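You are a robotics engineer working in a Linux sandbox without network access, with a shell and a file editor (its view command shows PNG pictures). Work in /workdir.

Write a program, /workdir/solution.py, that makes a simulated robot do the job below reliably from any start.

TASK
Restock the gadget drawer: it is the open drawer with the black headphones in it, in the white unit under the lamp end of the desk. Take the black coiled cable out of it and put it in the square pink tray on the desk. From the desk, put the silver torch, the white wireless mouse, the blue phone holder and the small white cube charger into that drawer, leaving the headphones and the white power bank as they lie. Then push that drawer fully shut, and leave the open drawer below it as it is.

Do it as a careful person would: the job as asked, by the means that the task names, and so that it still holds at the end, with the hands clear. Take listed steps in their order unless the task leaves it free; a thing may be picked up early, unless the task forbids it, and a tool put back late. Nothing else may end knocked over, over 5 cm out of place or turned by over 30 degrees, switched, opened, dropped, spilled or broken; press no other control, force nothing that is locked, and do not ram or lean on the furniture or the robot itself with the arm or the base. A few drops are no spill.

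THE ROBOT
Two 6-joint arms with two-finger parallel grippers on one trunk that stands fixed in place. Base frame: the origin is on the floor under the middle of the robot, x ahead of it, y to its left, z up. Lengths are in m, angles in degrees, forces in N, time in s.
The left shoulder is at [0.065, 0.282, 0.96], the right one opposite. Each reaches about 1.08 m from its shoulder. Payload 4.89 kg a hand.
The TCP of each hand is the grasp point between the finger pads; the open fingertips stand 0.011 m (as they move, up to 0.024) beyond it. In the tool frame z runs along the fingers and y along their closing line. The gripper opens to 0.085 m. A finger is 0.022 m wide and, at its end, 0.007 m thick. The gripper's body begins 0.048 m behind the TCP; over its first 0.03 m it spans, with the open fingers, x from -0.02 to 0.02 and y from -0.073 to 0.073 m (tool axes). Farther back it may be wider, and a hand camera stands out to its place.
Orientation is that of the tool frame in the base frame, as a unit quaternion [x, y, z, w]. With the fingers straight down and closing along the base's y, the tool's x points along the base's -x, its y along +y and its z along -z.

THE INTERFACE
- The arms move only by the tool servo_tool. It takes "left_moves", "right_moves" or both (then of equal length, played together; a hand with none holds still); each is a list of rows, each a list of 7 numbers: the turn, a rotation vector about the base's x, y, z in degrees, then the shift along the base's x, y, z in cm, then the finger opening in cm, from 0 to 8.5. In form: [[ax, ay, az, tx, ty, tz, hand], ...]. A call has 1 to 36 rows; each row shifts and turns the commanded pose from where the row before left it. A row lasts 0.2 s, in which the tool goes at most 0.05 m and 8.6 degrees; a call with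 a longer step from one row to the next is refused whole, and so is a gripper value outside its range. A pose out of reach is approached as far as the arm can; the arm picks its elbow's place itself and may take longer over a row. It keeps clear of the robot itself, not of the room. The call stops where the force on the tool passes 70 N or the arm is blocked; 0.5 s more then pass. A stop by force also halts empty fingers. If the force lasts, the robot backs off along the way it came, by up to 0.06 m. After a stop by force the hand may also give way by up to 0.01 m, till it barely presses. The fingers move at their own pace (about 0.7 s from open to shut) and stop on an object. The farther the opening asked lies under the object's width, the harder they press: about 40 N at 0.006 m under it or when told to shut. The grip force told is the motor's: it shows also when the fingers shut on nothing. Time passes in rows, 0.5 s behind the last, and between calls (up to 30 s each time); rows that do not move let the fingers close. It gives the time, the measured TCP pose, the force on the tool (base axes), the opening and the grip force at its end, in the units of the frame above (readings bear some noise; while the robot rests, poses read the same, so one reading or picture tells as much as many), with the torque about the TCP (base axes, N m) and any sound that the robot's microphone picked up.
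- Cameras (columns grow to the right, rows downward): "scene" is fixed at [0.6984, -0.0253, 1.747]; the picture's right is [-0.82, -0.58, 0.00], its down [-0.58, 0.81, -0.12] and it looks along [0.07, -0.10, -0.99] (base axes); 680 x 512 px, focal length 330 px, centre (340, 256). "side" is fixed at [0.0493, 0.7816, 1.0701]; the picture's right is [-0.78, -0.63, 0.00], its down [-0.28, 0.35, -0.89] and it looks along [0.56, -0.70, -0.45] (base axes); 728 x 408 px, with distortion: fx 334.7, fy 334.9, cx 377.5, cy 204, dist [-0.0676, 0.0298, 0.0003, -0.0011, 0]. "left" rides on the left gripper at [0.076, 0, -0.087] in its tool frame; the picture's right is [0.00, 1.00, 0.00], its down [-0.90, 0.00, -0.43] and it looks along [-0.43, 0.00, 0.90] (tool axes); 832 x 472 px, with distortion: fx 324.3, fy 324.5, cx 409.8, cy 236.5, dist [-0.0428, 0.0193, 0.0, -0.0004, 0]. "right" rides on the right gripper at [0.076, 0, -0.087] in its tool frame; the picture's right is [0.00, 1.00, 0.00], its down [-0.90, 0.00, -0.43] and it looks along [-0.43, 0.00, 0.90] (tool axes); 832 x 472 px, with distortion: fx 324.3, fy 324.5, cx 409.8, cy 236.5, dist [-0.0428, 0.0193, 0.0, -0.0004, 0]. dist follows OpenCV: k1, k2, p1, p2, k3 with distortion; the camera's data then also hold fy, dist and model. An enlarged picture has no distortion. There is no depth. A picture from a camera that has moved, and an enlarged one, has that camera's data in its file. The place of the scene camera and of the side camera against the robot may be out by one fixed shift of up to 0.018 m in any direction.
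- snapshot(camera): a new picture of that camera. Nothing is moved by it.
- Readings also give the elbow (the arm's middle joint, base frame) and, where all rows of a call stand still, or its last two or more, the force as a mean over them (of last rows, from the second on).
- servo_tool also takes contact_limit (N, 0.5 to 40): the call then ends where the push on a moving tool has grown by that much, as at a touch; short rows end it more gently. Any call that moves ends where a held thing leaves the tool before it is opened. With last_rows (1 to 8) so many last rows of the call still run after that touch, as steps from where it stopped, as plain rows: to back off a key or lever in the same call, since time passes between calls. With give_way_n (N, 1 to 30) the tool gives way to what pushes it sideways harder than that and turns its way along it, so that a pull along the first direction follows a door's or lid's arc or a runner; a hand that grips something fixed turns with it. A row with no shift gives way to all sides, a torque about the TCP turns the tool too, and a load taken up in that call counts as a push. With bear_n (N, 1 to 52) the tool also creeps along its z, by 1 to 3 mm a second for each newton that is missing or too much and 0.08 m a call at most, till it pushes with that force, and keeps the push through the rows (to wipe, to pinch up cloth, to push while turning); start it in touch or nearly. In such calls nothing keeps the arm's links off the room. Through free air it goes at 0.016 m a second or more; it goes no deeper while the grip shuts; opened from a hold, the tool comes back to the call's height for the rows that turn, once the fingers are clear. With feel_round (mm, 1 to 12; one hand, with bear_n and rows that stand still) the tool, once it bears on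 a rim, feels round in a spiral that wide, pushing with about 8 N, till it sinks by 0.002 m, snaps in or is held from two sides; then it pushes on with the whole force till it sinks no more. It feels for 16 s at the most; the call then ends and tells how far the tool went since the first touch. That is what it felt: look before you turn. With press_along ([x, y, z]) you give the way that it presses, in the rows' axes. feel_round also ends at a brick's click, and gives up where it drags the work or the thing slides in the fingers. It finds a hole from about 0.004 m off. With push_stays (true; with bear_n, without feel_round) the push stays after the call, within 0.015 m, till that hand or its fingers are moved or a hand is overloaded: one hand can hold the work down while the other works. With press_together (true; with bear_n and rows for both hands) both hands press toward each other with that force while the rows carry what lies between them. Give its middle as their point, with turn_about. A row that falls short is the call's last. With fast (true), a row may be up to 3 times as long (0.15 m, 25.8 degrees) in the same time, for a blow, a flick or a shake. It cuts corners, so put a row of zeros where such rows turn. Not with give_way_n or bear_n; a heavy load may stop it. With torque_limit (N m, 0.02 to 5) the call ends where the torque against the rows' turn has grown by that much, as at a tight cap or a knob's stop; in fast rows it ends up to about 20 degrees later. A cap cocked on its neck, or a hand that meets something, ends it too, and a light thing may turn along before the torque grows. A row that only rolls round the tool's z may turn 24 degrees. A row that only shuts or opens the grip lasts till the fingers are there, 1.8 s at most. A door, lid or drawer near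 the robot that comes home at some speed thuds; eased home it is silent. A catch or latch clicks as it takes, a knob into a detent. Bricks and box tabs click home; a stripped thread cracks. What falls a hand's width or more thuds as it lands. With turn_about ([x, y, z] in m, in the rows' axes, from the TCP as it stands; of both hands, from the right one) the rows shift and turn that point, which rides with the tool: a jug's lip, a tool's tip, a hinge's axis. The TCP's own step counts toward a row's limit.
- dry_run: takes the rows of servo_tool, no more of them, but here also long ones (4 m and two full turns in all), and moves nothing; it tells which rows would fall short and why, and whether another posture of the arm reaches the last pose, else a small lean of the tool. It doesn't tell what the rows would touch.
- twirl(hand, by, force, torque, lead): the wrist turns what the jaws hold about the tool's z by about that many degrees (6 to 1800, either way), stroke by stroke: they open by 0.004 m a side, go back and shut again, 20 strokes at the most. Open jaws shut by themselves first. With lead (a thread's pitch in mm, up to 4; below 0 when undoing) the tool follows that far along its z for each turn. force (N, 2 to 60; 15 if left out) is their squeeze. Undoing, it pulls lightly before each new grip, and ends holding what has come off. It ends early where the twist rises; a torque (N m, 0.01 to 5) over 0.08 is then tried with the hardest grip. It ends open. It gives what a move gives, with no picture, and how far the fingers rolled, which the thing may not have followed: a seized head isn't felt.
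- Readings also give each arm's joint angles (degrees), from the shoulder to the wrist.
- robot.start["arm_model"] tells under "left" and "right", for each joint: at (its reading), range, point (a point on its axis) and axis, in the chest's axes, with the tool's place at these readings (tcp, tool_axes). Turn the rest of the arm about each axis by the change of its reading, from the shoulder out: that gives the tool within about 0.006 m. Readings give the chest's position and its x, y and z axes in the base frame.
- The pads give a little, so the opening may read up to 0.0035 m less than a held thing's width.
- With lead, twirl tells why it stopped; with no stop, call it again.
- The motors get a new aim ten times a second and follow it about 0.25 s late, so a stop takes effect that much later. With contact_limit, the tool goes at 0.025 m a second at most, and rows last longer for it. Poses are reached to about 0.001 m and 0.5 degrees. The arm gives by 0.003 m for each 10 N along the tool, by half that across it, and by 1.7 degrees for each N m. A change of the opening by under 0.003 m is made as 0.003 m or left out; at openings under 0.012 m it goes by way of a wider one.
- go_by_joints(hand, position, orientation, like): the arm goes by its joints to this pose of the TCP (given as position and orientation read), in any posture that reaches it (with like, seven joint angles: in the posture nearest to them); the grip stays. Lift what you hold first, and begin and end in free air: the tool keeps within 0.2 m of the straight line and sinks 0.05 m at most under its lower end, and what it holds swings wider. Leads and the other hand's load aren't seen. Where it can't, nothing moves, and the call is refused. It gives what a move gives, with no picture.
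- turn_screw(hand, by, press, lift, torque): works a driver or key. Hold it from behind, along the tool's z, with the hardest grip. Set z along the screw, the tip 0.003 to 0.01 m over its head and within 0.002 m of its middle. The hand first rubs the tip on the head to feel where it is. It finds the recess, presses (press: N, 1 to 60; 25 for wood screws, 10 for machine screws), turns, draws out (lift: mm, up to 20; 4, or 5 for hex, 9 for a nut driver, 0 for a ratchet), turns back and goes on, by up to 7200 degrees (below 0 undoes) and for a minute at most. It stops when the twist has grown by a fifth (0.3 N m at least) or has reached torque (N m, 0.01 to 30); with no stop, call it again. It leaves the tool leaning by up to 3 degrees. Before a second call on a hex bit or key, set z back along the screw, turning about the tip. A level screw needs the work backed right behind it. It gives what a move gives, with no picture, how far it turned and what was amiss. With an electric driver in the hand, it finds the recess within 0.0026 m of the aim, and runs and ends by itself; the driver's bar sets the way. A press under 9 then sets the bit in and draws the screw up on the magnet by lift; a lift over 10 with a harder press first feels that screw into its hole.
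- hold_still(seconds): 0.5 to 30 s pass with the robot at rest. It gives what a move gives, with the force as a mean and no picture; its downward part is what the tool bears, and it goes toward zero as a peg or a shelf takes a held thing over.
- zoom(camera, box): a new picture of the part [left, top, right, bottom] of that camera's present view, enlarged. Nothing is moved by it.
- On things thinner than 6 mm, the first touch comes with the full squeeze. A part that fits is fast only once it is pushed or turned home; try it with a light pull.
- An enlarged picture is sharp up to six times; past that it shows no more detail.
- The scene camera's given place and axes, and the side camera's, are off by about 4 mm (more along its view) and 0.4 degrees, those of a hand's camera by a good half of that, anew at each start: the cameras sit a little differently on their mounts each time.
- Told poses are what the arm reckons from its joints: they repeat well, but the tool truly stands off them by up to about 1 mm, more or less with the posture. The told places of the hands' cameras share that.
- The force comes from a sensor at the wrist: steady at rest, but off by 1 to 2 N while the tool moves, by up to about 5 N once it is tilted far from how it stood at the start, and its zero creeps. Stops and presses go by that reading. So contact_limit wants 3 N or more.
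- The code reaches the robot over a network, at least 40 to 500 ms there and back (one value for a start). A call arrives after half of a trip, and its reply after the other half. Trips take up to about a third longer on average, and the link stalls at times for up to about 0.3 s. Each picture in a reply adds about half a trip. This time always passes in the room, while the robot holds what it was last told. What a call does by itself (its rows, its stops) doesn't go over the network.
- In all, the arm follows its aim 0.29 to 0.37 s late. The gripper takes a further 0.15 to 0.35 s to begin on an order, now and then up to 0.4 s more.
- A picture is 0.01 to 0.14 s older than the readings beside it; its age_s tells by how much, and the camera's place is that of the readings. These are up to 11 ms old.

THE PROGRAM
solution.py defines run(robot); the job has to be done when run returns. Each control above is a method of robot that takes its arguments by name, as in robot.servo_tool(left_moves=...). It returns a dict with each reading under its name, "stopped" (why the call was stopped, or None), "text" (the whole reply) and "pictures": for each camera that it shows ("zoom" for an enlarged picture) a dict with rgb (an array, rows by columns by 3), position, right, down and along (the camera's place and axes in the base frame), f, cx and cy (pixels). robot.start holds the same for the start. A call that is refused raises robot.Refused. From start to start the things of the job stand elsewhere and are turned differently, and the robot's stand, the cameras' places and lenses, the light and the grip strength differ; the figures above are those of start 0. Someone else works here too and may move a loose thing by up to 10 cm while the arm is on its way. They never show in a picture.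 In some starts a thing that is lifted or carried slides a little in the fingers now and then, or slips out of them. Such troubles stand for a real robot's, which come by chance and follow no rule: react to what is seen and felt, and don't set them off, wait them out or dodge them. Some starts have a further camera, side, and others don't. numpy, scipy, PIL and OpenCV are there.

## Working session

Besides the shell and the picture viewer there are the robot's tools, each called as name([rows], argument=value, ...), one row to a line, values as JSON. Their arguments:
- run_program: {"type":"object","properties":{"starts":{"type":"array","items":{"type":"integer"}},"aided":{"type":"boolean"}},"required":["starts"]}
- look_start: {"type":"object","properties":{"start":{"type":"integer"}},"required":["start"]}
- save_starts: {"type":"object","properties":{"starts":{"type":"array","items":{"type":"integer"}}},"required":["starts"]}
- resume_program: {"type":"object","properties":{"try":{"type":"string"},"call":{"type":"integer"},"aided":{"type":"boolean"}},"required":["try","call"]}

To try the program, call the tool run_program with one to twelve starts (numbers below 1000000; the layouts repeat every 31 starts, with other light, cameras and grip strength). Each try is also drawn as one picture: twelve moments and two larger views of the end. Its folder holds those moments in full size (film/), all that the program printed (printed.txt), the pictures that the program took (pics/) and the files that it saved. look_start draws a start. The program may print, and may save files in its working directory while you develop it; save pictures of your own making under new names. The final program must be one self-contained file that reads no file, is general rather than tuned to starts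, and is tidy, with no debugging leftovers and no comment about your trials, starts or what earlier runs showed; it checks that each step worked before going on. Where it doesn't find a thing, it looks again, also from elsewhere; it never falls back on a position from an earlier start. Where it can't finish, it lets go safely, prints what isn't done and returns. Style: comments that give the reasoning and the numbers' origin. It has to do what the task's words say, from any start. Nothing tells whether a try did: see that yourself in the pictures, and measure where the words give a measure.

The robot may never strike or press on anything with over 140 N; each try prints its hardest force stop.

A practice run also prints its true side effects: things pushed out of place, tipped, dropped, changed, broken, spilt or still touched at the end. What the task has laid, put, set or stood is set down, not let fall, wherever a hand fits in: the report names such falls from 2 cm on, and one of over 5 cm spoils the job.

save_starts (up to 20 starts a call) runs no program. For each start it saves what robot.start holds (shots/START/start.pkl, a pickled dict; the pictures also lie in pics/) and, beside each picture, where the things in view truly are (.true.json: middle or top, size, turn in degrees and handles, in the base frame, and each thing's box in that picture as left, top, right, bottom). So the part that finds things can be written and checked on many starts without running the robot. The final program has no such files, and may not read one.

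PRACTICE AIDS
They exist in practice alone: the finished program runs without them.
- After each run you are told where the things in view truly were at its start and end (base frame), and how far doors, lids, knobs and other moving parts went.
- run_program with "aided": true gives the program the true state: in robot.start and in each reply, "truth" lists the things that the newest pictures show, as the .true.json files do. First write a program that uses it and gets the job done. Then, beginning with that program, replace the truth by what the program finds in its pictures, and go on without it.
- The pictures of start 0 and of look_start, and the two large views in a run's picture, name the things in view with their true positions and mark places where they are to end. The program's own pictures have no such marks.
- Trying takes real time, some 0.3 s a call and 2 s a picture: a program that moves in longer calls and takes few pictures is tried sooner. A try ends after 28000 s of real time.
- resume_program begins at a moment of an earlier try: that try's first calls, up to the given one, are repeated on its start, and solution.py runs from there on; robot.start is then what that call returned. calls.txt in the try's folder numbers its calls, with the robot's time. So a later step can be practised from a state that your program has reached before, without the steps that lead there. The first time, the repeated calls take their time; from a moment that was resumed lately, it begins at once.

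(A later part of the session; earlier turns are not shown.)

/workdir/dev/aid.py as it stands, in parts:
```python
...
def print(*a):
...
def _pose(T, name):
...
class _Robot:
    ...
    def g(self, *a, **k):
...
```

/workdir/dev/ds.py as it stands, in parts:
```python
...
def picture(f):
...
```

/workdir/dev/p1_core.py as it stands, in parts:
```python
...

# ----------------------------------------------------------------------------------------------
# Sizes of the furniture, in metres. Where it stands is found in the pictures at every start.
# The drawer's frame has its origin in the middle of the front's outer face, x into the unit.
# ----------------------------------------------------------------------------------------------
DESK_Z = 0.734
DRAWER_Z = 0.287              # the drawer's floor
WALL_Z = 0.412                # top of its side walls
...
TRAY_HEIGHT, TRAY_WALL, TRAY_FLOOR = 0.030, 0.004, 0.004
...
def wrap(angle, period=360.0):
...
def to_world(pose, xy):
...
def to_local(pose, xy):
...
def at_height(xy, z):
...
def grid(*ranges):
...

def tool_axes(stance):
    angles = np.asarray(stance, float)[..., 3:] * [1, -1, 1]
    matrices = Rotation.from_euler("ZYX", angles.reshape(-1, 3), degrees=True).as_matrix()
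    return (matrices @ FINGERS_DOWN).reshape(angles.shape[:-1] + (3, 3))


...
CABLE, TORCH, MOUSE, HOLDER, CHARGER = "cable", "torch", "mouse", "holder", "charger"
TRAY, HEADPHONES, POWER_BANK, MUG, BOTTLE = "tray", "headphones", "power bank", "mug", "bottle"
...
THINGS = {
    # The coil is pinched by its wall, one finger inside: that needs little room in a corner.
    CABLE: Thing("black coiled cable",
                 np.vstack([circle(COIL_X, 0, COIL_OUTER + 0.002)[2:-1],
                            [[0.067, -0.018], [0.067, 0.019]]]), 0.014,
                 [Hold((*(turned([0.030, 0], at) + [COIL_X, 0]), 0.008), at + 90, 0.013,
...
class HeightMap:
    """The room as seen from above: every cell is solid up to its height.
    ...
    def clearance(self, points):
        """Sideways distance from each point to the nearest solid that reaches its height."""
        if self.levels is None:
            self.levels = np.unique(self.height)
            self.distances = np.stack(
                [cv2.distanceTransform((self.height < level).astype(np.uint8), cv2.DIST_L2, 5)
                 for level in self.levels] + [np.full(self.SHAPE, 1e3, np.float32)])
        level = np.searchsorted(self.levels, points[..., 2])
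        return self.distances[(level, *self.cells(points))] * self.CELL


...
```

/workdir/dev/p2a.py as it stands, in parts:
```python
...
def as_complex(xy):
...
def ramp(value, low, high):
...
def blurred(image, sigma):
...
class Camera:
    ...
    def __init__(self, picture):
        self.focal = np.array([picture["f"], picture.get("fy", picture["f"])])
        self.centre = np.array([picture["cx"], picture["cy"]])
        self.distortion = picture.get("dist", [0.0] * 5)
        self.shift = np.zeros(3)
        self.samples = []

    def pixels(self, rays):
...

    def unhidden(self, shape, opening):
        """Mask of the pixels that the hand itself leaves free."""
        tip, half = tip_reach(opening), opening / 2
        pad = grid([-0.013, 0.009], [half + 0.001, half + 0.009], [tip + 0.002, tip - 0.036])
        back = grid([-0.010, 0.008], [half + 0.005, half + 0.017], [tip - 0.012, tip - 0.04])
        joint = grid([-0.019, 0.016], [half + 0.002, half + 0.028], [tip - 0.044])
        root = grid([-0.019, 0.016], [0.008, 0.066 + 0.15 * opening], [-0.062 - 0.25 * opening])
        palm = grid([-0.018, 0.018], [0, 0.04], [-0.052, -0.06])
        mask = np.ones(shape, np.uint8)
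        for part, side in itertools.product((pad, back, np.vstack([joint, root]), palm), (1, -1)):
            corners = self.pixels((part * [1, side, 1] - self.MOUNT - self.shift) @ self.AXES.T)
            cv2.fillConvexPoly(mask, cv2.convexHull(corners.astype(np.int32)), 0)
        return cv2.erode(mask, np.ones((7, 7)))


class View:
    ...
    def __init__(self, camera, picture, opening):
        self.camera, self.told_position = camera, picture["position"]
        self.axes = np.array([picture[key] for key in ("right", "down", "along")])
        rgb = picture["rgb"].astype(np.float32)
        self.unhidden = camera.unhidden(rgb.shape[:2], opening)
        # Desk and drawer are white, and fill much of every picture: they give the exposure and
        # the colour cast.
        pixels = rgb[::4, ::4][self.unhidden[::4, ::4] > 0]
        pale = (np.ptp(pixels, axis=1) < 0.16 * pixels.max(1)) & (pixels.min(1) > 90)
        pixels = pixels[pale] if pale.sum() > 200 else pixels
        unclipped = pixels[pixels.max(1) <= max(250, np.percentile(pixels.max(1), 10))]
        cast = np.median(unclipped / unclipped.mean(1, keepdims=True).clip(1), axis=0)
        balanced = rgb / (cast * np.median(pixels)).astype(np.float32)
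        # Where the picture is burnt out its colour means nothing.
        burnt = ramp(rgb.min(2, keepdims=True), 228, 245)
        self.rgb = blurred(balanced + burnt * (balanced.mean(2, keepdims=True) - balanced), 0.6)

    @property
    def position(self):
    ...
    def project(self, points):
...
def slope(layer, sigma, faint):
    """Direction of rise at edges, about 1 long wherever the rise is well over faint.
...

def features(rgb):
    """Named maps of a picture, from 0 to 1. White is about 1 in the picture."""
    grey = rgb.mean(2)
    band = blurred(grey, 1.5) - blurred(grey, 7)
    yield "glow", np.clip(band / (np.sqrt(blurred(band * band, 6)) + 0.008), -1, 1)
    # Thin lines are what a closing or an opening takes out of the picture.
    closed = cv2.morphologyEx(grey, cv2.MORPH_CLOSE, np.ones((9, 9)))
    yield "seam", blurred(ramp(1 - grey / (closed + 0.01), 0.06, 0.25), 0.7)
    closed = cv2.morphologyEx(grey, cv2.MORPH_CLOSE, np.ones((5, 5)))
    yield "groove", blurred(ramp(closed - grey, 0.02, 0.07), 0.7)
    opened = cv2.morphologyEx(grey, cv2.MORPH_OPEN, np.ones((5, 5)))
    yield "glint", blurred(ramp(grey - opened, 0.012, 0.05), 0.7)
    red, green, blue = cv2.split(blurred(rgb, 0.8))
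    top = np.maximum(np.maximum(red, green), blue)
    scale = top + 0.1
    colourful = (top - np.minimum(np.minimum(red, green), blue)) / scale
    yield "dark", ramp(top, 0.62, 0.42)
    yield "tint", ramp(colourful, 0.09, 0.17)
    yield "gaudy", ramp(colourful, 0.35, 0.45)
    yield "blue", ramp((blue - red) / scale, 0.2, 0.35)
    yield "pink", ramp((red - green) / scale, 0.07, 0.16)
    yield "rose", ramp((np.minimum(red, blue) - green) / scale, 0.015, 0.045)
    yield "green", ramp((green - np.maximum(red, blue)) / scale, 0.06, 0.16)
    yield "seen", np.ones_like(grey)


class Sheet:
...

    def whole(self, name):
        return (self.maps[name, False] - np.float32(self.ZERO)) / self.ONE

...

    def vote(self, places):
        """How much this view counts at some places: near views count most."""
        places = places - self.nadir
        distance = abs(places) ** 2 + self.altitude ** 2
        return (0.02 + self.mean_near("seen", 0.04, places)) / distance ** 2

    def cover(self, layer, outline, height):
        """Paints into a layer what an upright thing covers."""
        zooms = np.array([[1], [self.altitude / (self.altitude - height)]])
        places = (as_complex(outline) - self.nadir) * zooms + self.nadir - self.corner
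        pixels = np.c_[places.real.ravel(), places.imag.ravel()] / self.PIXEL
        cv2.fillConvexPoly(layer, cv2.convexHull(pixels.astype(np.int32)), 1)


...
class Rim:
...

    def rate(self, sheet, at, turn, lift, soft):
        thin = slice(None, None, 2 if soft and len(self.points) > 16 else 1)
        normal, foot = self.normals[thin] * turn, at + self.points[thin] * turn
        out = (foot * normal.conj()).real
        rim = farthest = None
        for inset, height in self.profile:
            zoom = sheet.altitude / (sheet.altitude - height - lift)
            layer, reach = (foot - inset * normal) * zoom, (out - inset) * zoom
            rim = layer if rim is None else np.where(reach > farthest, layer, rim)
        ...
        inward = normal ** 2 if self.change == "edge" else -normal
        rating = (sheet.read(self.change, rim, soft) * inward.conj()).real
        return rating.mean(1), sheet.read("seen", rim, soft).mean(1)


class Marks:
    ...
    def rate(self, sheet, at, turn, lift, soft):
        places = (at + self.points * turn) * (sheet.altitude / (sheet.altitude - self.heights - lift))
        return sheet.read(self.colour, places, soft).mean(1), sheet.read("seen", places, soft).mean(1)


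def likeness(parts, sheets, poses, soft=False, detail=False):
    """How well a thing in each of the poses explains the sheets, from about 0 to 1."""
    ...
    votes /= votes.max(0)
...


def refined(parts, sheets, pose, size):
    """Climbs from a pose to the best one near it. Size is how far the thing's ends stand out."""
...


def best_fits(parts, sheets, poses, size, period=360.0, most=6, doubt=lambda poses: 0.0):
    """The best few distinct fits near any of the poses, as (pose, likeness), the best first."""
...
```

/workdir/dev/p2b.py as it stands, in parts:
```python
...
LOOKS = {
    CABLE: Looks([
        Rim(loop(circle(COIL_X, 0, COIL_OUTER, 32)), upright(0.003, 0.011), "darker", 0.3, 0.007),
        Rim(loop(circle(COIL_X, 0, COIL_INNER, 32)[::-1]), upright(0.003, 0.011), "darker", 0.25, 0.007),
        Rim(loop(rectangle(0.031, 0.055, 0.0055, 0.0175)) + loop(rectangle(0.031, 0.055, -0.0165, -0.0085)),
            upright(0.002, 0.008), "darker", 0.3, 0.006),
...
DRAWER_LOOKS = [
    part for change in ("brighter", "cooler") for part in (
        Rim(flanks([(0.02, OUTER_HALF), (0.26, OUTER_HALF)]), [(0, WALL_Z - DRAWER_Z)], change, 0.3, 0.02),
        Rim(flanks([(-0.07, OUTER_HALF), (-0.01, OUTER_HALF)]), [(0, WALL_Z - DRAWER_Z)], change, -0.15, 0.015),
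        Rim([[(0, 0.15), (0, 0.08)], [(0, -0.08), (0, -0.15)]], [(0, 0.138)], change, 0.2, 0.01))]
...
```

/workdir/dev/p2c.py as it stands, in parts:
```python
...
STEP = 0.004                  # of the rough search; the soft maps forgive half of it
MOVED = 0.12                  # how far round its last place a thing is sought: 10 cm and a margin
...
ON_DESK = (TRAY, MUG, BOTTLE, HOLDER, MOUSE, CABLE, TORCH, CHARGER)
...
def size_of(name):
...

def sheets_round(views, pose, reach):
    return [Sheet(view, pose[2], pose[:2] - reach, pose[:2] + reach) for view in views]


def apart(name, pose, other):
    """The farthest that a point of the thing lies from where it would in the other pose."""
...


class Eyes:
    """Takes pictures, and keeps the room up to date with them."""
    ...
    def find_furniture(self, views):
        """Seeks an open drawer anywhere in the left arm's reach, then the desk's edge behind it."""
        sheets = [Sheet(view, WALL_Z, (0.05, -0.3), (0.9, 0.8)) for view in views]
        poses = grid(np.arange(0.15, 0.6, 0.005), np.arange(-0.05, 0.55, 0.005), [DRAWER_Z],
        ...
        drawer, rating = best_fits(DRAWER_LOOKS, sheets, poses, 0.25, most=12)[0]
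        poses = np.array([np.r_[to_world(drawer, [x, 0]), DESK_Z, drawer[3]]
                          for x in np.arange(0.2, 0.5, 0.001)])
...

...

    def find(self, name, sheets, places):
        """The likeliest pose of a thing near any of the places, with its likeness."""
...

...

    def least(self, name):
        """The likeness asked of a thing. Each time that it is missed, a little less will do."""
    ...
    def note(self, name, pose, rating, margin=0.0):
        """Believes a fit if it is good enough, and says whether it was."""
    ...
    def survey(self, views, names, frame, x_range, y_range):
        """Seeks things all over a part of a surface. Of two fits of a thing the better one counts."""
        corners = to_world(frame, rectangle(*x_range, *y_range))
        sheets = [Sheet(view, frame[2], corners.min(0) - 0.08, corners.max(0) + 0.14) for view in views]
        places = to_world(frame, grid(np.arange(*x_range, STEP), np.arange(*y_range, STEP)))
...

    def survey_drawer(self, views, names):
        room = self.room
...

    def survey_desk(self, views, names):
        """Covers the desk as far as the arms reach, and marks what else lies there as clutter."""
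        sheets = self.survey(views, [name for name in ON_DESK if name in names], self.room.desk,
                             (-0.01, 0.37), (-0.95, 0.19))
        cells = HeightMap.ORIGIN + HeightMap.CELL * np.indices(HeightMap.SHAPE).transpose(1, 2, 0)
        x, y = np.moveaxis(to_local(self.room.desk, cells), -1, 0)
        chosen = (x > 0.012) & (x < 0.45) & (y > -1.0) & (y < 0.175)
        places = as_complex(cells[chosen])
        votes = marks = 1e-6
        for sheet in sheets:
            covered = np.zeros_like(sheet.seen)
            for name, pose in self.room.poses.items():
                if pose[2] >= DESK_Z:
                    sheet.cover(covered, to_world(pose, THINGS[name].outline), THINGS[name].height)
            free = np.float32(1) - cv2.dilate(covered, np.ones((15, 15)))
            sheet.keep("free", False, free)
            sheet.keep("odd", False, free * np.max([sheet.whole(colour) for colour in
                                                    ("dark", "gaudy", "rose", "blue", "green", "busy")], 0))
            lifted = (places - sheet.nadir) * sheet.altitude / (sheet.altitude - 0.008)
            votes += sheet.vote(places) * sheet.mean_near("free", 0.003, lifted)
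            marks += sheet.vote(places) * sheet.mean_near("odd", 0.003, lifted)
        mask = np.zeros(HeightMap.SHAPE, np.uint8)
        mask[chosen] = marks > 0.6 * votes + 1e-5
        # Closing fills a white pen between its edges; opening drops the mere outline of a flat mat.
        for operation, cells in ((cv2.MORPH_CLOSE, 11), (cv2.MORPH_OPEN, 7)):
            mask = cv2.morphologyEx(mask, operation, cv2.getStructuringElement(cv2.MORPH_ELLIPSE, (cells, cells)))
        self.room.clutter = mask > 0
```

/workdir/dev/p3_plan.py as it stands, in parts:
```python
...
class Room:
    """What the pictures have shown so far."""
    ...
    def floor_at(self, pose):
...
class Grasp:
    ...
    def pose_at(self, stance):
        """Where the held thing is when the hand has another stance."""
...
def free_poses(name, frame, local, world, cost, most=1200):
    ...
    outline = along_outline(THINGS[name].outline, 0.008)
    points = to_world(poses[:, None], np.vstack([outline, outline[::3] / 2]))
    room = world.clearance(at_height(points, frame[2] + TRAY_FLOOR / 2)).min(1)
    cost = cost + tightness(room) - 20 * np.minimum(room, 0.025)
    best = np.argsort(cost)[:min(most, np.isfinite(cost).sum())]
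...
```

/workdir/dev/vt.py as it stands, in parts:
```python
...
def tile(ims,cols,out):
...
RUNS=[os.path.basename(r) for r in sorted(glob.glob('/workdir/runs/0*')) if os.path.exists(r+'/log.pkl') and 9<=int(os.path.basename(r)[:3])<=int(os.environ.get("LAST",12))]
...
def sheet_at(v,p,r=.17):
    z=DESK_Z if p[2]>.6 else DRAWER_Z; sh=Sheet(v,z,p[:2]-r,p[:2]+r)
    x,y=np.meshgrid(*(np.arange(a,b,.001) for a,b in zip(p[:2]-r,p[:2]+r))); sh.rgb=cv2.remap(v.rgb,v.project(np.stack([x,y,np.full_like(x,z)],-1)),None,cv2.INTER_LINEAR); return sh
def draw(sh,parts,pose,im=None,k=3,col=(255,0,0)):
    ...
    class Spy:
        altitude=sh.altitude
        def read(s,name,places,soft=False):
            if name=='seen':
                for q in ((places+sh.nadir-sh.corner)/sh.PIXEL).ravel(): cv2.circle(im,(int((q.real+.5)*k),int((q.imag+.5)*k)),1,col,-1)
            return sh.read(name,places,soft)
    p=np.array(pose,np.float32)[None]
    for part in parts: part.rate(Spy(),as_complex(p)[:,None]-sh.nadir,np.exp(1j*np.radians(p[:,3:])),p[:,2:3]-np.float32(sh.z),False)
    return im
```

```bash
cd /workdir/dev; export OMP_NUM_THREADS=1
python3 - <<'E'
def sub(p,a,b):
    s=open(p).read(); assert a in s,(p,a); open(p,'w').write(s.replace(a,b))
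def between(p,a,b,new):
    s=open(p).read(); i=s.index(a); j=s.index(b,i) if b else len(s); open(p,'w').write(s[:i]+new+s[j:])
sub('p1_core.py','''def tool_axes(stance):''','''def in_parts(function, rows, most=1500):
    """Applies a function to a long array part by part, which keeps its work small in memory."""
    return np.concatenate([function(part) for part in np.array_split(rows, 1 + len(rows) // most)])


def tool_axes(stance):''')
between('p1_core.py','''            self.distances = np.stack(''','''

# ------''','''            # In half cells, as bytes; the last layer is for points over everything.
            self.distances = np.full((len(self.levels) + 1, *self.SHAPE), 255, np.uint8)
            for layer, level in zip(self.distances, self.levels):
                cells = cv2.distanceTransform((self.height < level).astype(np.uint8), cv2.DIST_L2, 5)
                layer[:] = cv2.convertScaleAbs(cells.clip(0, 200), alpha=2)
        level = np.searchsorted(self.levels, points[..., 2])
        return self.distances[(level, *self.cells(points))] * (self.CELL / 2)
''')
sub('p3_plan.py','''    points = to_world(poses[:, None], np.vstack([outline, outline[::3] / 2]))
    room = world.clearance(at_height(points, frame[2] + TRAY_FLOOR / 2)).min(1)
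''','''    points, z = np.vstack([outline, outline[::3] / 2]), frame[2] + TRAY_FLOOR / 2
    room = in_parts(lambda some: world.clearance(at_height(to_world(some[:, None], points), z)).min(1), poses)
''')
between('p2a.py','''        self.shift = np.zeros(3)
        for steps in''','''    def unhidden''','''
        def contrast(shifts):
            where = self.pixels((points - self.MOUNT - shifts[:, None]) @ self.AXES.T)
            values = cv2.remap(grey, where, None, cv2.INTER_LINEAR).reshape(len(shifts), 2, 2, -1)
            return np.sqrt(np.maximum(0, values[:, :, 0] - values[:, :, 1])).mean((1, 2))

        self.shift = np.zeros(3)
        for steps in (np.arange(-10, 11) * 0.0008, np.arange(-4, 5) * 0.0002):
            shifts = self.shift + grid(steps, steps, steps)
            self.shift = shifts[in_parts(contrast, shifts, 500).argmax()]

''')
between('p2a.py','def features(rgb):','''    def whole(self''','''def features(rgb, soft):
    """Named maps of a picture in which white is about 1. Their values stay within -1 and 1."""
    def softened(layer):
        return blurred(layer, 2) if soft else layer

    grey = rgb.mean(2)
    yield "seen", np.ones_like(grey)
    brighter = slope(grey, 1.2, 0.004)
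    yield "brighter", slope(grey, 2.4, 0.004) if soft else brighter
    yield "warmer", slope(rgb[..., 0] - rgb[..., 2], 2.4 if soft else 1.2, 0.008)
    yield "busy", softened(ramp(cv2.dilate(abs(brighter), np.ones((3, 3))), 0.4, 0.8))
    # With its angle doubled, a slope no longer tells the bright side from the dark.
    doubled = (brighter ** 2 / (abs(brighter) + 0.05))[..., None].view(np.float32)
    yield "edge", blurred(doubled, 2.6 if soft else 0.6).view(np.complex64)[..., 0]
    band = blurred(grey, 1.5) - blurred(grey, 7)
    yield "glow", softened(np.clip(band / (np.sqrt(blurred(band * band, 6)) + 0.008), -1, 1))
    # Thin lines are what a closing or an opening takes out of the picture.
    closed = cv2.morphologyEx(grey, cv2.MORPH_CLOSE, np.ones((9, 9)))
    yield "seam", softened(blurred(ramp(1 - grey / (closed + 0.01), 0.06, 0.25), 0.7))
    closed = cv2.morphologyEx(grey, cv2.MORPH_CLOSE, np.ones((5, 5)))
    yield "groove", softened(blurred(ramp(closed - grey, 0.02, 0.07), 0.7))
    opened = cv2.morphologyEx(grey, cv2.MORPH_OPEN, np.ones((5, 5)))
    yield "glint", softened(blurred(ramp(grey - opened, 0.012, 0.05), 0.7))
    red, green, blue = cv2.split(blurred(rgb, 0.8))
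    top = np.maximum(np.maximum(red, green), blue)
    scale = top + 0.1
    colourful = (top - np.minimum(np.minimum(red, green), blue)) / scale
    yield "dark", softened(ramp(top, 0.62, 0.42))
    yield "tint", softened(ramp(colourful, 0.09, 0.17))
    yield "gaudy", softened(ramp(colourful, 0.35, 0.45))
    yield "blue", softened(ramp((blue - red) / scale, 0.2, 0.35))
    yield "pink", softened(ramp((red - green) / scale, 0.07, 0.16))
    yield "rose", softened(ramp((np.minimum(red, blue) - green) / scale, 0.015, 0.045))
    yield "green", softened(ramp((green - np.maximum(red, blue)) / scale, 0.06, 0.16))


class Sheet:
    """A view laid flat on a level plane, a pixel to the millimetre, as maps of what is seen.

    A soft sheet has blurred maps of half that fineness, in which a rough search in steps of some
    millimetres still finds things. Maps are kept as bytes: a whole desk has many pixels.
    """
    ZERO, ONE = 128, 120
    OPPOSITE = {"darker": "brighter", "cooler": "warmer"}

    def __init__(self, view, z, low, high, soft=False):
        self.z, self.corner, self.soft = z, as_complex(low), soft
        self.nadir, self.altitude = as_complex(view.position), np.float32(view.position[2] - z)
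        self.pixel = 0.002 if soft else 0.001
        xs, ys = (np.arange(a, b, 0.001) for a, b in zip(low, high))
        where = in_parts(lambda some: view.project(
            np.stack(np.broadcast_arrays(xs, some[:, None], z), -1)), ys, 100)
        rgb = cv2.remap(view.rgb.astype(np.float32), where, None, cv2.INTER_LINEAR,
                        borderMode=cv2.BORDER_REPLICATE)
        self.seen = cv2.erode(cv2.remap(view.unhidden, where, None, cv2.INTER_NEAREST),
                              np.ones((5, 5), np.uint8))
        self.maps = {}
        for name, layer in features(rgb, soft):
            self.keep(name, layer)

    def keep(self, name, layer):
        thin = (slice(None, None, 1 + self.soft),) * 2
        channels = (layer[thin] * self.seen[thin])[..., None].view(np.float32)
        self.maps[name] = cv2.convertScaleAbs(channels, alpha=self.ONE, beta=self.ZERO)

''')
between('p2a.py','''    def whole(self''','''    def vote(self''','''    def read(self, name, places):
        """A map's values at a table of places, given from the point under the camera."""
        if name in self.OPPOSITE:
            return -self.read(self.OPPOSITE[name], places)
        where = ((places + (self.nadir - self.corner)) * (1 / self.pixel)).astype(np.complex64)
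        values = cv2.remap(self.maps[name], where[..., None].view(np.float32), None,
                           cv2.INTER_LINEAR, borderValue=(self.ZERO,) * 4)
        values = (values - np.float32(self.ZERO)) * (1 / self.ONE)
        return values.view(np.complex64)[..., 0] if values.ndim == 3 else values

    def mean_near(self, name, side, places):
        """A map's mean in squares round some places."""
        if (name, side) not in self.maps:
            self.maps[name, side] = cv2.blur(self.maps[name], (int(side / self.pixel),) * 2)
        padded = np.pad(places, (0, -len(places) % 100)).reshape(-1, 100)     # for cv2.remap
        return self.read((name, side), padded).ravel()[:len(places)]

''')
sub('p2a.py','places.imag.ravel()] / self.PIXEL','places.imag.ravel()] / self.pixel')
sub('p2a.py','''        self.rgb = blurred(balanced + burnt * (balanced.mean(2, keepdims=True) - balanced), 0.6)
''','''        balanced += burnt * (balanced.mean(2, keepdims=True) - balanced)
        self.rgb = blurred(balanced, 0.6).astype(np.float16)
''')
s=open('p2a.py').read()
s=s.replace('def rate(self, sheet, at, turn, lift, soft):','def rate(self, sheet, at, turn, lift):').replace('2 if soft and len','2 if sheet.soft and len')
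s=s.replace('rim, soft)','rim)').replace('places, soft)','places)')
open('p2a.py','w').write(s)
between('p2a.py','def likeness(','def refined(','''def likeness(parts, sheets, poses):
    """How well a thing in each of the poses explains the sheets, from about 0 to 1."""
    poses = np.asarray(poses, np.float32).reshape(-1, 4)
    centres, turns = as_complex(poses), np.exp(1j * np.radians(poses[:, 3]))
    votes = np.array([sheet.vote(centres) for sheet in sheets])
    votes /= votes.max(0)
    sums = np.zeros((len(parts), 2, len(poses)), np.float32)
    for sheet, vote in zip(sheets, votes):
        chosen = np.flatnonzero(vote > (0.7 if sheet.soft else 0.25))
        if len(chosen):
            where = (centres[chosen, None] - sheet.nadir, turns[chosen, None],
                     poses[chosen, 2:3] - np.float32(sheet.z))
            for total, part in zip(sums, parts):
                total[:, chosen] += vote[chosen] * np.array(part.rate(sheet, *where))
    # What is hidden speaks neither for nor against a pose, as long as most of it is seen.
    return np.array([part.weight for part in parts]) @ (sums[:, 0] / np.maximum(sums[:, 1], 0.7))


''')
between('p2a.py','def best_fits(',None,'''def rough_fits(parts, sheets, poses, size, period=360.0, most=6, doubt=lambda poses: 0.0):
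    """The likeliest few of the poses that are unlike each other.

    Most poses lie on the bare desk, so after each part of the looks the worse half is dropped.
    """
    ratings = np.zeros(len(poses), np.float32)
    for part in parts:
        ratings += in_parts(lambda some: likeness([part], sheets, some), poses, 8000)
        kept = np.sort(np.argsort(-ratings)[:max(8000, len(poses) // 2)])
        poses, ratings = poses[kept], ratings[kept]
    ratings -= in_parts(lambda some: doubt(some) + np.zeros(len(some)), poses)
    fits = []
    for _ in range(most):
        fits.append(poses[ratings.argmax()].astype(float).round(5))
        ratings[(np.linalg.norm(poses[:, :2] - fits[-1][:2], axis=1) < 0.01)
                & (abs(wrap(poses[:, 3] - fits[-1][3], period)) < np.degrees(0.014 / size))] = -9
    return fits
''')

between('p2c.py','def sheets_round(','def apart(','''def sheets_round(views, pose, reach, soft=False):
    """Sheets of the surface round a pose, from those views that are near enough to count."""
    distances = [np.linalg.norm(view.position - pose[:3]) for view in views]
    return [Sheet(view, pose[2], pose[:2] - reach, pose[:2] + reach, soft)
            for view, distance in zip(views, distances) if distance < 1.6 * min(distances)]


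def fit_near(name, views, pose):
    """The fit of a thing nearest to a pose, and its likeness."""
    reach = size_of(name) + 0.05 + min(THINGS[name].height, 0.1)
    return refined(LOOKS[name].parts, sheets_round(views, pose, reach), pose, size_of(name))


''')
between('p2c.py','''        sheets = [Sheet(view, WALL_Z, (0.05''','''        poses = np.array([np.r_[to_world(drawer, [x, 0])''','''        area = WALL_Z, (0.05, -0.3), (0.9, 0.8)
        poses = grid(np.arange(0.15, 0.6, 0.005), np.arange(-0.05, 0.55, 0.005), [DRAWER_Z],
                     np.arange(-12, 12.1, 1.5))
        starts = rough_fits(DRAWER_LOOKS, [Sheet(view, *area, True) for view in views], poses, 0.25, most=12)
        sheets = [Sheet(view, *area) for view in views]
        drawer, rating = max((refined(DRAWER_LOOKS, sheets, start, 0.25) for start in starts),
                             key=lambda fit: fit[1])
''')
between('p2c.py','''    def find(self, name''','''    def least(self''','''    def find(self, name, views, sheets, places):
        """The likeliest pose of a thing near any of the places, with its likeness."""
        looks, size, z = LOOKS[name], size_of(name), sheets[0].z
        colour, side, least = looks.hint
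        promise = 0
        for sheet in sheets:
            zoom = sheet.altitude / (sheet.altitude - THINGS[name].height / 2)
            hint = sheet.mean_near(colour, side, (as_complex(places) - sheet.nadir) * zoom)
            promise += sheet.vote(as_complex(places)) * (hint - least)
        places = places[promise > 0]
        if not len(places):
            return None, 0.0
        turns = np.linspace(0, looks.period, 1 + int(np.radians(looks.period) * size / 0.009), False)
        poses = np.empty((len(places), len(turns), 4), np.float32)
        poses[..., :2], poses[..., 2], poses[..., 3] = places[:, None], z, turns
        doubt, fits = self.doubt(name), []
        for start in rough_fits(looks.parts, sheets, poses.reshape(-1, 4), size, looks.period, doubt=doubt):
            start[2] = z
            pose, rating = fit_near(name, views, start)
            fits.append((pose, rating - doubt(pose[None])[0]))
        pose, rating = max(fits, key=lambda fit: fit[1])
        if name != TRAY and self.room.floor_at(pose) != z:
            pose[2] = self.room.floor_at(pose)
            pose = fit_near(name, views, pose)[0]
        return pose, rating

    def find_near(self, name, view, pose):
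        steps = np.arange(-MOVED, MOVED, STEP)
        centre = np.r_[pose[:2], DESK_Z if pose[2] > WALL_Z else DRAWER_Z]
        sheets = sheets_round([view], centre, MOVED + 0.13, soft=True)
        return self.find(name, [view], sheets, pose[:2] + grid(steps, steps))

    def fit_at(self, name, view, pose):
        """The fit nearest to a pose, its likeness, and the share of the thing that is in sight."""
        outline = at_height(to_world(pose, THINGS[name].outline), pose[2] + THINGS[name].height / 2)
        in_sight = cv2.remap(view.unhidden, view.project(outline[None]), None, cv2.INTER_NEAREST)
        return (*fit_near(name, [view], pose), in_sight.mean())

''')
between('p2c.py','''        sheets = [Sheet(view, frame[2], corners''','''    def survey_drawer''','''        sheets = [Sheet(view, frame[2], corners.min(0) - 0.08, corners.max(0) + 0.14, soft=True)
                  for view in views]
        places = to_world(frame, grid(np.arange(*x_range, STEP), np.arange(*y_range, STEP)))
        for name in names:
            pose, rating = self.find(name, views, sheets, places)
            if name not in self.room.poses or rating > self.ratings[name]:
                self.note(name, pose, rating)

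''')
between('p2c.py','''    def survey_desk(''','''        mask = np.zeros(HeightMap.SHAPE''','''    def survey_desk(self, views, names):
        """Covers the desk as far as the arms reach."""
        self.survey(views, [name for name in ON_DESK if name in names], self.room.desk,
                    (-0.01, 0.37), (-0.95, 0.19))
        self.mark_clutter(views)

    def mark_clutter(self, views):
        """Whatever else on the desk is not plain white."""
        cells = HeightMap.ORIGIN + HeightMap.CELL * np.indices(HeightMap.SHAPE).transpose(1, 2, 0)
        x, y = np.moveaxis(to_local(self.room.desk, cells), -1, 0)
        chosen = (x > 0.012) & (x < 0.45) & (y > -1.0) & (y < 0.175)
        cells = cells[chosen]
        places = as_complex(cells)
        votes = marks = 1e-6
        for view in views:
            sheet = Sheet(view, DESK_Z, cells.min(0) - 0.03, cells.max(0) + 0.03)
            covered = np.zeros_like(sheet.seen)
            for name, pose in self.room.poses.items():
                if pose[2] >= DESK_Z:
                    sheet.cover(covered, to_world(pose, THINGS[name].outline), THINGS[name].height)
            free = np.float32(1) - cv2.dilate(covered, np.ones((15, 15)))
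            odd = np.max([sheet.maps[name] for name in ("dark", "gaudy", "rose", "blue", "green", "busy")], 0)
            sheet.keep("free", free)
            sheet.keep("odd", free * (odd - np.float32(sheet.ZERO)) / sheet.ONE)
            lifted = (places - sheet.nadir) * sheet.altitude / (sheet.altitude - 0.008)
            votes += sheet.vote(places) * sheet.mean_near("free", 0.003, lifted)
            marks += sheet.vote(places) * sheet.mean_near("odd", 0.003, lifted)
''')
sub('vt.py','cv2.remap(v.rgb,','cv2.remap(v.rgb.astype(np.float32),')
sub('vt.py',"np.float32(sh.z),False)","np.float32(sh.z))")
sub('vt.py',"altitude=sh.altitude\n","altitude=sh.altitude; soft=False\n")
sub('vt.py',"return sh.read(name,places,soft)","return sh.read(name,places)")
sub('vt.py',"sh.PIXEL","sh.pixel")
E
python3 t10.py 013_start22 | cut -c1-150 | head -40
```

```text
start peak MB 80 cpu 0.3
furniture peak MB 220 cpu 1.6
desk peak MB 220 cpu 11.8
drawer peak MB 220 cpu 13.6
update cable peak MB 220 cpu 13.9
update torch peak MB 220 cpu 14.5
update torch peak MB 220 cpu 14.6
update mouse peak MB 220 cpu 15.0
update holder peak MB 220 cpu 15.2
update charger peak MB 220 cpu 15.5
update charger peak MB 220 cpu 16.0
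         904687 function calls (903697 primitive calls) in 15.712 seconds

   Ordered by: cumulative time
   List reduced from 294 to 22 due to restriction <22>

   ncalls  tottime  percall  cumtime  percall filename:lineno(function)
        2    0.000    0.000   10.747    5.374 <string>:201(survey)
       18    0.015    0.001   10.722    0.596 <string>:99(find)
        1    0.001    0.001    9.878    9.878 <string>:222(survey_desk)
      327    0.023    0.000    8.513    0.026 <string>:174(__init__)
      448    0.032    0.000    6.398    0.014 <string>:83(in_parts)
      119    0.005    0.000    6.118    0.051 <string>:25(fit_near)
      128    0.007    0.000    5.773    0.045 <string>:18(sheets_round)
     1336    0.677    0.001    5.590    0.004 <string>:275(likeness)
     5559    0.474    0.000    5.232    0.001 <string>:129(features)
       18    0.048    0.003    4.963    0.276 <string>:305(rough_fits)
      723    0.003    0.000    4.669    0.006 <string>:312(<lambda>)
     4928    1.530    0.000    3.791    0.001 <string>:247(rate)
     4193    0.003    0.000    2.561    0.001 <string>:15(blurred)
     4193    2.558    0.001    2.558    0.001 {GaussianBlur}
24468/23478    0.486    0.000    2.289    0.000 <string>:194(read)
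    24148    2.221    0.000    2.221    0.000 {remap}
        7    0.000    0.000    2.071    0.296 <string>:155(update)
        8    0.000    0.000    1.728    0.216 <string>:125(find_near)
        1    0.000    0.000    1.681    1.681 <string>:212(survey_drawer)
      672    0.631    0.001    1.658    0.002 <string>:116(slope)
    23275    1.643    0.000    1.643    0.000 {method 'reduce' of 'numpy.ufunc' objects}
     1339    0.011    0.000    1.563    0.001 <string>:179(<lambda>)
```

```bash
cd /workdir/dev; export OMP_NUM_THREADS=1 LAST=17; (timeout 570 python3 t6.py 0 2 > /tmp/o0 2>&1 & timeout 570 python3 t6.py 1 2 > /tmp/o1 2>&1; wait); cat /tmp/o0 /tmp/o1; python3 t6r.py
```

```text
010_start3 39 cable still_there False moved True 0.11 0.0144
012_start20 39 cable still_there False moved True 0.06 0.0115
013_start22 46 lay REFRESH charger [ -1.   -6.6 -13. ] true err [-1.2 -0.6 -1.7] 0.83
015_start25 59 torch still_there False moved True 0.07 0.008
015_start25 158 work REFRESH cable [ -1.1  -3.7 -19.2] true err [1.9 0.6 0.5] 0.7
017_start33 131 charger still_there False moved True -0.07 0.02
011_start12 181 look_again REFRESH cable [-15.7 -16.   -3.6] true err [-0.3  0.4 -0.6] 0.66
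011_start8 77 torch still_there False moved True 0.16 0.0056
015_start13 39 cable still_there False moved True 0.18 0.0158
015_start30 37 look_again REFRESH headphones [-3.   3.  -3.7] true err [-3.5  1.6 -3.5] 0.57
survey   cable    39 m [0.4 0.6 0.4] sd [0.9 1.2 0.4] s [0.62 0.7  0.76]
survey   torch    39 m [-0.3 -0.8  0.4] sd [1.  0.9 0.5] s [0.39 0.53 0.61]
survey   mouse    39 m [ 0.2  0.1 -0.1] sd [0.9 0.8 0.5] s [0.47 0.53 0.67]
survey   holder   39 m [-0.1  0.1 -0.3] sd [0.7 1.1 0.7] s [0.69 0.74 0.78]
survey   charger  39 m [ 0.5 -0.2 -0.2] sd [1.  0.9 1. ] s [0.36 0.41 0.58] ('3_22', 0, [-2.0, 6.0, 11.0], 0.39)
survey   tray     39 m [-1.8 -0.6  0. ] sd [0.9 0.8 0.2] s [0.43 0.57 0.66]
survey   headphon 39 m [ 1.  -0.9  0.2] sd [1.  0.9 0.2] s [0.52 0.53 0.55]
survey   power ba 39 m [-0.3 -0.7 -0. ] sd [1.1 0.8 0.3] s [0.59 0.7  0.77]
survey   mug      39 m [-23.7   1.9   0. ] sd [2.3 2.1 0.3] s [0.51 0.58 0.6 ] ('5_29', 0, [-18.0, 3.0, -0.0], 0.62) ('1_8', 0, [-18.0, 4.0, 0.0], 0.6)
survey   bottle   39 m [ 2.4 -1.3  0. ] sd [1.4 1.2 0.3] s [0.89 0.9  0.92]
look_aga cable    45 m [0.9 0.4 0.5] sd [1.4 0.8 0.5] s [0.49 0.64 0.74]
look_aga torch    82 m [-0.3 -0.4  0.5] sd [1.1 0.9 1. ] s [0.44 0.65 0.81]
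look_aga mouse    66 m [-0.1  0.2 -0.1] sd [0.8 0.6 0.5] s [0.49 0.68 0.76] ('5_1', 132, [-12.0, 2.0, -2.0], 0.49)
look_aga holder   37 m [-0.   0.2 -0.2] sd [0.8 0.8 0.6] s [0.68 0.81 0.83]
look_aga charger  49 m [ 0.6 -0.1  0.2] sd [1.  0.8 0.8] s [0.51 0.71 0.81] ('3_22', 132, [-1.0, 5.0, 6.0], 0.51)
approach cable    40 m [0.7 0.1 0.9] sd [1.4 0.9 1. ] s [0.39 0.57 0.64] ap 0.0081
approach torch    78 m [-0.5 -0.5  0.5] sd [1.  0.7 0.7] s [0.63 0.68 0.78] ap 0.0045
approach mouse    66 m [-0.2  0.1 -0.2] sd [0.9 0.6 0.6] s [0.52 0.69 0.77] ap 0.0038 ('5_1', 134, [-11.0, 1.0, 1.0], 0.52)
approach holder   37 m [-0.1  0.2 -0.2] sd [0.8 0.7 0.6] s [0.68 0.79 0.82] ap 0.0016
approach charger  47 m [ 0.5 -0.   0.1] sd [1.3 0.9 0.9] s [0.42 0.64 0.77] ap 0.006
lay      cable    39 m [0.4 0.3 0.4] sd [1.3 1.2 2.1] s [0.17 0.26 0.49] ('5_25', 46, [-3.0, 2.0, 11.0], 0.28) ('5_13', 55, [-2.0, 8.0, 22.0], 0.46)
release  cable    39 m [0.9 0.2 0. ] sd [1.4 1.1 1.1] s [0.43 0.5  0.6 ] ('5_25', 52, [2.0, 4.0, 20.0], 0.43) ('5_13', 61, [3.0, 5.0, 19.0], 0.45)
release  torch    76 m [-0.4 -0.5  0.3] sd [1.  1.  0.6] s [0.62 0.72 0.89]
release  mouse    53 m [ 0.1 -0.1 -0. ] sd [0.9 0.7 0.5] s [0.68 0.71 0.74]
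release  holder   36 m [-0.3  0.1  0.1] sd [1.4 0.8 0.7] s [0.63 0.72 0.75]
release  charger  45 m [0.5 0.  0.1] sd [1.2 0.8 1.3] s [0.   0.52 0.66] ('5_30', 185, [1.0, -0.0, 0.0], 0.0)
shut_dra gap      35 m [0.2 0.  0. ] sd [1.1 0.  0. ] s [0. 0. 0.]
```

```bash
cd /workdir; export OMP_NUM_THREADS=1; cat >> dev/t_plan.py <<'E'
  import resource; print('peak MB',resource.getrusage(0).ru_maxrss//1024,'cpu',time.process_time())
E
python3 dev/t_plan.py > /tmp/plan2.txt 2>&1; tail -1 /tmp/plan2.txt; grep -c . /tmp/plan2.txt; grep -E "FAIL|NOROUTE|Error" /tmp/plan2.txt;  awk '$5>5.5' /tmp/plan2.txt
```

```text
peak MB 177 cpu 100.079122324
208
4 torch   l cost 6.2 grasp 6.6 [160. -28.  -7.] open 0.047 w 0.030 -> [0.464 0.316 0.287 0.   ] top 0.81
10 charger l cost 6.3 grasp 3.0 [53.  0.  0.] open 0.045 w 0.028 -> [  0.518   0.256   0.287 180.   ] top 0.81
17 mouse   l cost 6.4 grasp 5.2 [255.  21.   7.] open 0.084 w 0.060 -> [  0.596   0.25    0.287 180.   ] top 0.81
19 charger l cost 6.4 grasp 3.0 [113. -14.   0.] open 0.069 w 0.045 -> [  0.59    0.13    0.287 180.   ] top 0.81
22 charger r cost 5.8 grasp 5.2 [-16.  21.   0.] open 0.069 w 0.045 -> [  0.82    0.05    0.734 320.   ] top 0.82
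27 mouse   l cost 7.1 grasp 1.7 [-51.  28.   0.] open 0.084 w 0.060 -> [  0.572   0.232   0.287 270.   ] top 0.81
30 charger r cost 7.7 grasp 7.2 [31. 14.  0.] open 0.039 w 0.028 -> [  0.82    0.04    0.734 140.   ] top 0.82
peak MB 177 cpu 100.079122324
```

```bash
cd /workdir/dev; export OMP_NUM_THREADS=1 LAST=17; cat > t11.py <<'E'
exec(open('vt.py').read())
def err(name,p,q): return np.r_[to_local(p,q)*1000,wrap(q[3]-p[3],LOOKS[name].period)].round(1)
ims=[]
for run,n in [('015_start1',132),('013_start22',132)]:
    l=[l for l in ds.looks(run) if l['n']==n][0]; room=Room(); room.drawer,room.desk,room.poses=l['drawer'],l['desk'],dict(l['poses']); E=Eyes(None,room); v=view(l); name=l['name']; p=_pose(l['truth'],name)
    f0=fit_near
    def fit_near(name,views,pose):
        r=f0(name,views,pose); print('  start',err(name,p,pose),'->',err(name,p,r[0]),round(r[1],2),E.doubt(name)(r[0][None])); return r
    print(run,n); E.find_near(name,v,room.poses[name]); fit_near(name,[v],p); fit_near=f0
    ims.append(draw(sheet_at(v,p,.1),LOOKS[name].parts,p))
for run in RUNS:
  for l in ds.looks(run):
    if l['kind']=='lay' and l['name']==CABLE:
        h=l['held']; g=Grasp(CABLE,h['pose'],h['stance'],h['width'],0,0); ex=g.pose_at(l['stance']); p=_pose(l['truth'],CABLE)
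        if p is None: continue
        e=err(CABLE,ex,p); t=l['truth']['coiled cable']
        if abs(e).max()>5:
            print(run,l['n'],'true-expected',e,'dz',round(p[2]-ex[2],4),'tilt',t['tilt'],'pinch',to_local(ex,l['stance']).round(3),l['stance'][3:].round())
            if abs(e[2])>9: 
                sh=Sheet(view(l),ex[2],ex[:2]-.1,ex[:2]+.1); v=view(l); x,y=np.meshgrid(*(np.arange(a,b,.001) for a,b in zip(ex[:2]-.1,ex[:2]+.1))); sh.rgb=cv2.remap(v.rgb.astype(np.float32),v.project(np.stack([x,y,np.full_like(x,ex[2])],-1)),None,1); ims.append(draw(sh,LOOKS[CABLE].parts,np.r_[p[:2],ex[2],p[3]]))
tile(ims,3,'../v/a.png')
E
python3 t11.py; sed -n '/take cable/,/confirm cable/p' ../runs/015_start13/trace.txt
```

```text
015_start1 132
  start [-17.4   2.4   0.1] -> [-11.8   1.6  -0.4] 0.5 [0.]
  start [-5.5  3.9 -9.2] -> [-0.7  1.4 -0.4] 0.61 [0.]
  start [-5.  -0.1  9.3] -> [-0.7  1.9 -1. ] 0.61 [0.]
  start [ 15.9  26.6 175.5] -> [ 18.9  26.5 176.5] 0.4 [0.1086]
  start [  6.9   1.3 -18.4] -> [-0.7  1.4 -0.4] 0.62 [0.]
  start [6.4 5.3 9.3] -> [-0.7  1.9 -1. ] 0.61 [0.]
  start [0. 0. 0.] -> [-0.7  1.4  0. ] 0.62 [0.]
013_start22 132
  start [-2.3  3.2 11.3] -> [-1.2  5.1  5.9] 0.51 [0.]
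  start [ 4.9 -7.2 87.1] -> [ 7.3 -6.5 91.4] 0.42 [0.]
  start [  4.3   9.2 -83.5] -> [  5.8   7.6 -93.2] 0.4 [0.]
  start [  13.7   -8.9 -178.2] -> [  14.6  -13.8 -170.6] 0.36 [0.]
  start [  13.1    7.6 -178.2] -> [  13.1    7.6 -177.1] 0.32 [0.]
  start [-31.4   3.2 -83.5] -> [-33.3   2.6 -74.8] 0.32 [0.08]
  start [-0.  0.  0.] -> [-1.   1.8 -2.2] 0.61 [0.]
009_start0 46 true-expected [-4.  -1.  -5.3] dz -0.0009 tilt 0 pinch [-0.01   0.027] [-173.   -7.   -0.]
011_start11 45 true-expected [-4.  -0.5 -7. ] dz -0.0004 tilt 1 pinch [-0.012  0.028] [114. -14.   0.]
011_start12 45 true-expected [-3.5 -0.9 -5.3] dz -0.0009 tilt 1 pinch [-0.011  0.029] [114. -14.  -0.]
011_start6 45 true-expected [-3.2 -1.2 -6. ] dz -0.0009 tilt 0 pinch [-0.021  0.03 ] [36. -0. -0.]
011_start8 45 true-expected [-2.   0.9  5.3] dz -0.0009 tilt 1 pinch [-0.017 -0.03 ] [-162.  -14.    0.]
012_start17 46 true-expected [-3.5 -0.8 -5.1] dz -0.001 tilt 1 pinch [-0.011  0.028] [114. -14.   0.]
012_start18 43 true-expected [ 3.4  0.6 -5.9] dz -0.003 tilt 0 pinch [ 0.004 -0.02 ] [-180.  -28.   -0.]
013_start22 46 true-expected [-3.1 -1.  -8.3] dz -0.0007 tilt 2 pinch [-0.013  0.031] [114. -21.   0.]
014_start18 43 true-expected [ 3.2 -1.4 -8. ] dz -0.0005 tilt 1 pinch [ 0.006 -0.02 ] [-180.  -28.    0.]
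014_start27 46 true-expected [ 1.2 -2.7 -6.6] dz -0.0001 tilt 1 pinch [-0.011 -0.029] [-24.  21.   0.]
015_start1 43 true-expected [ 4.7 -1.4 -8.1] dz -0.0024 tilt 3 pinch [ 0.006 -0.021] [-180.  -28.   -0.]
015_start13 55 true-expected [  5.3  -5.3 -13. ] dz -0.0001 tilt 2 pinch [-0.008 -0.03 ] [-30.  29.  -0.]
015_start25 46 true-expected [  2.8  -2.9 -10.9] dz -0.0002 tilt 2 pinch [-0.011 -0.029] [-30.  21.   0.]
[51] t=100.6 take cable left stance [0.481 0.345 0.317] [92. 28.  0.] open 0.037 w 0.013 cost 1.8 gripw 0.0137
      release cable [  0.93   -0.022   0.738 167.711] early -0.0001
      note confirm cable [  0.928  -0.017   0.738 163.598] 0.45 ok err [-5.5 -2.5  0.  18.6]
```

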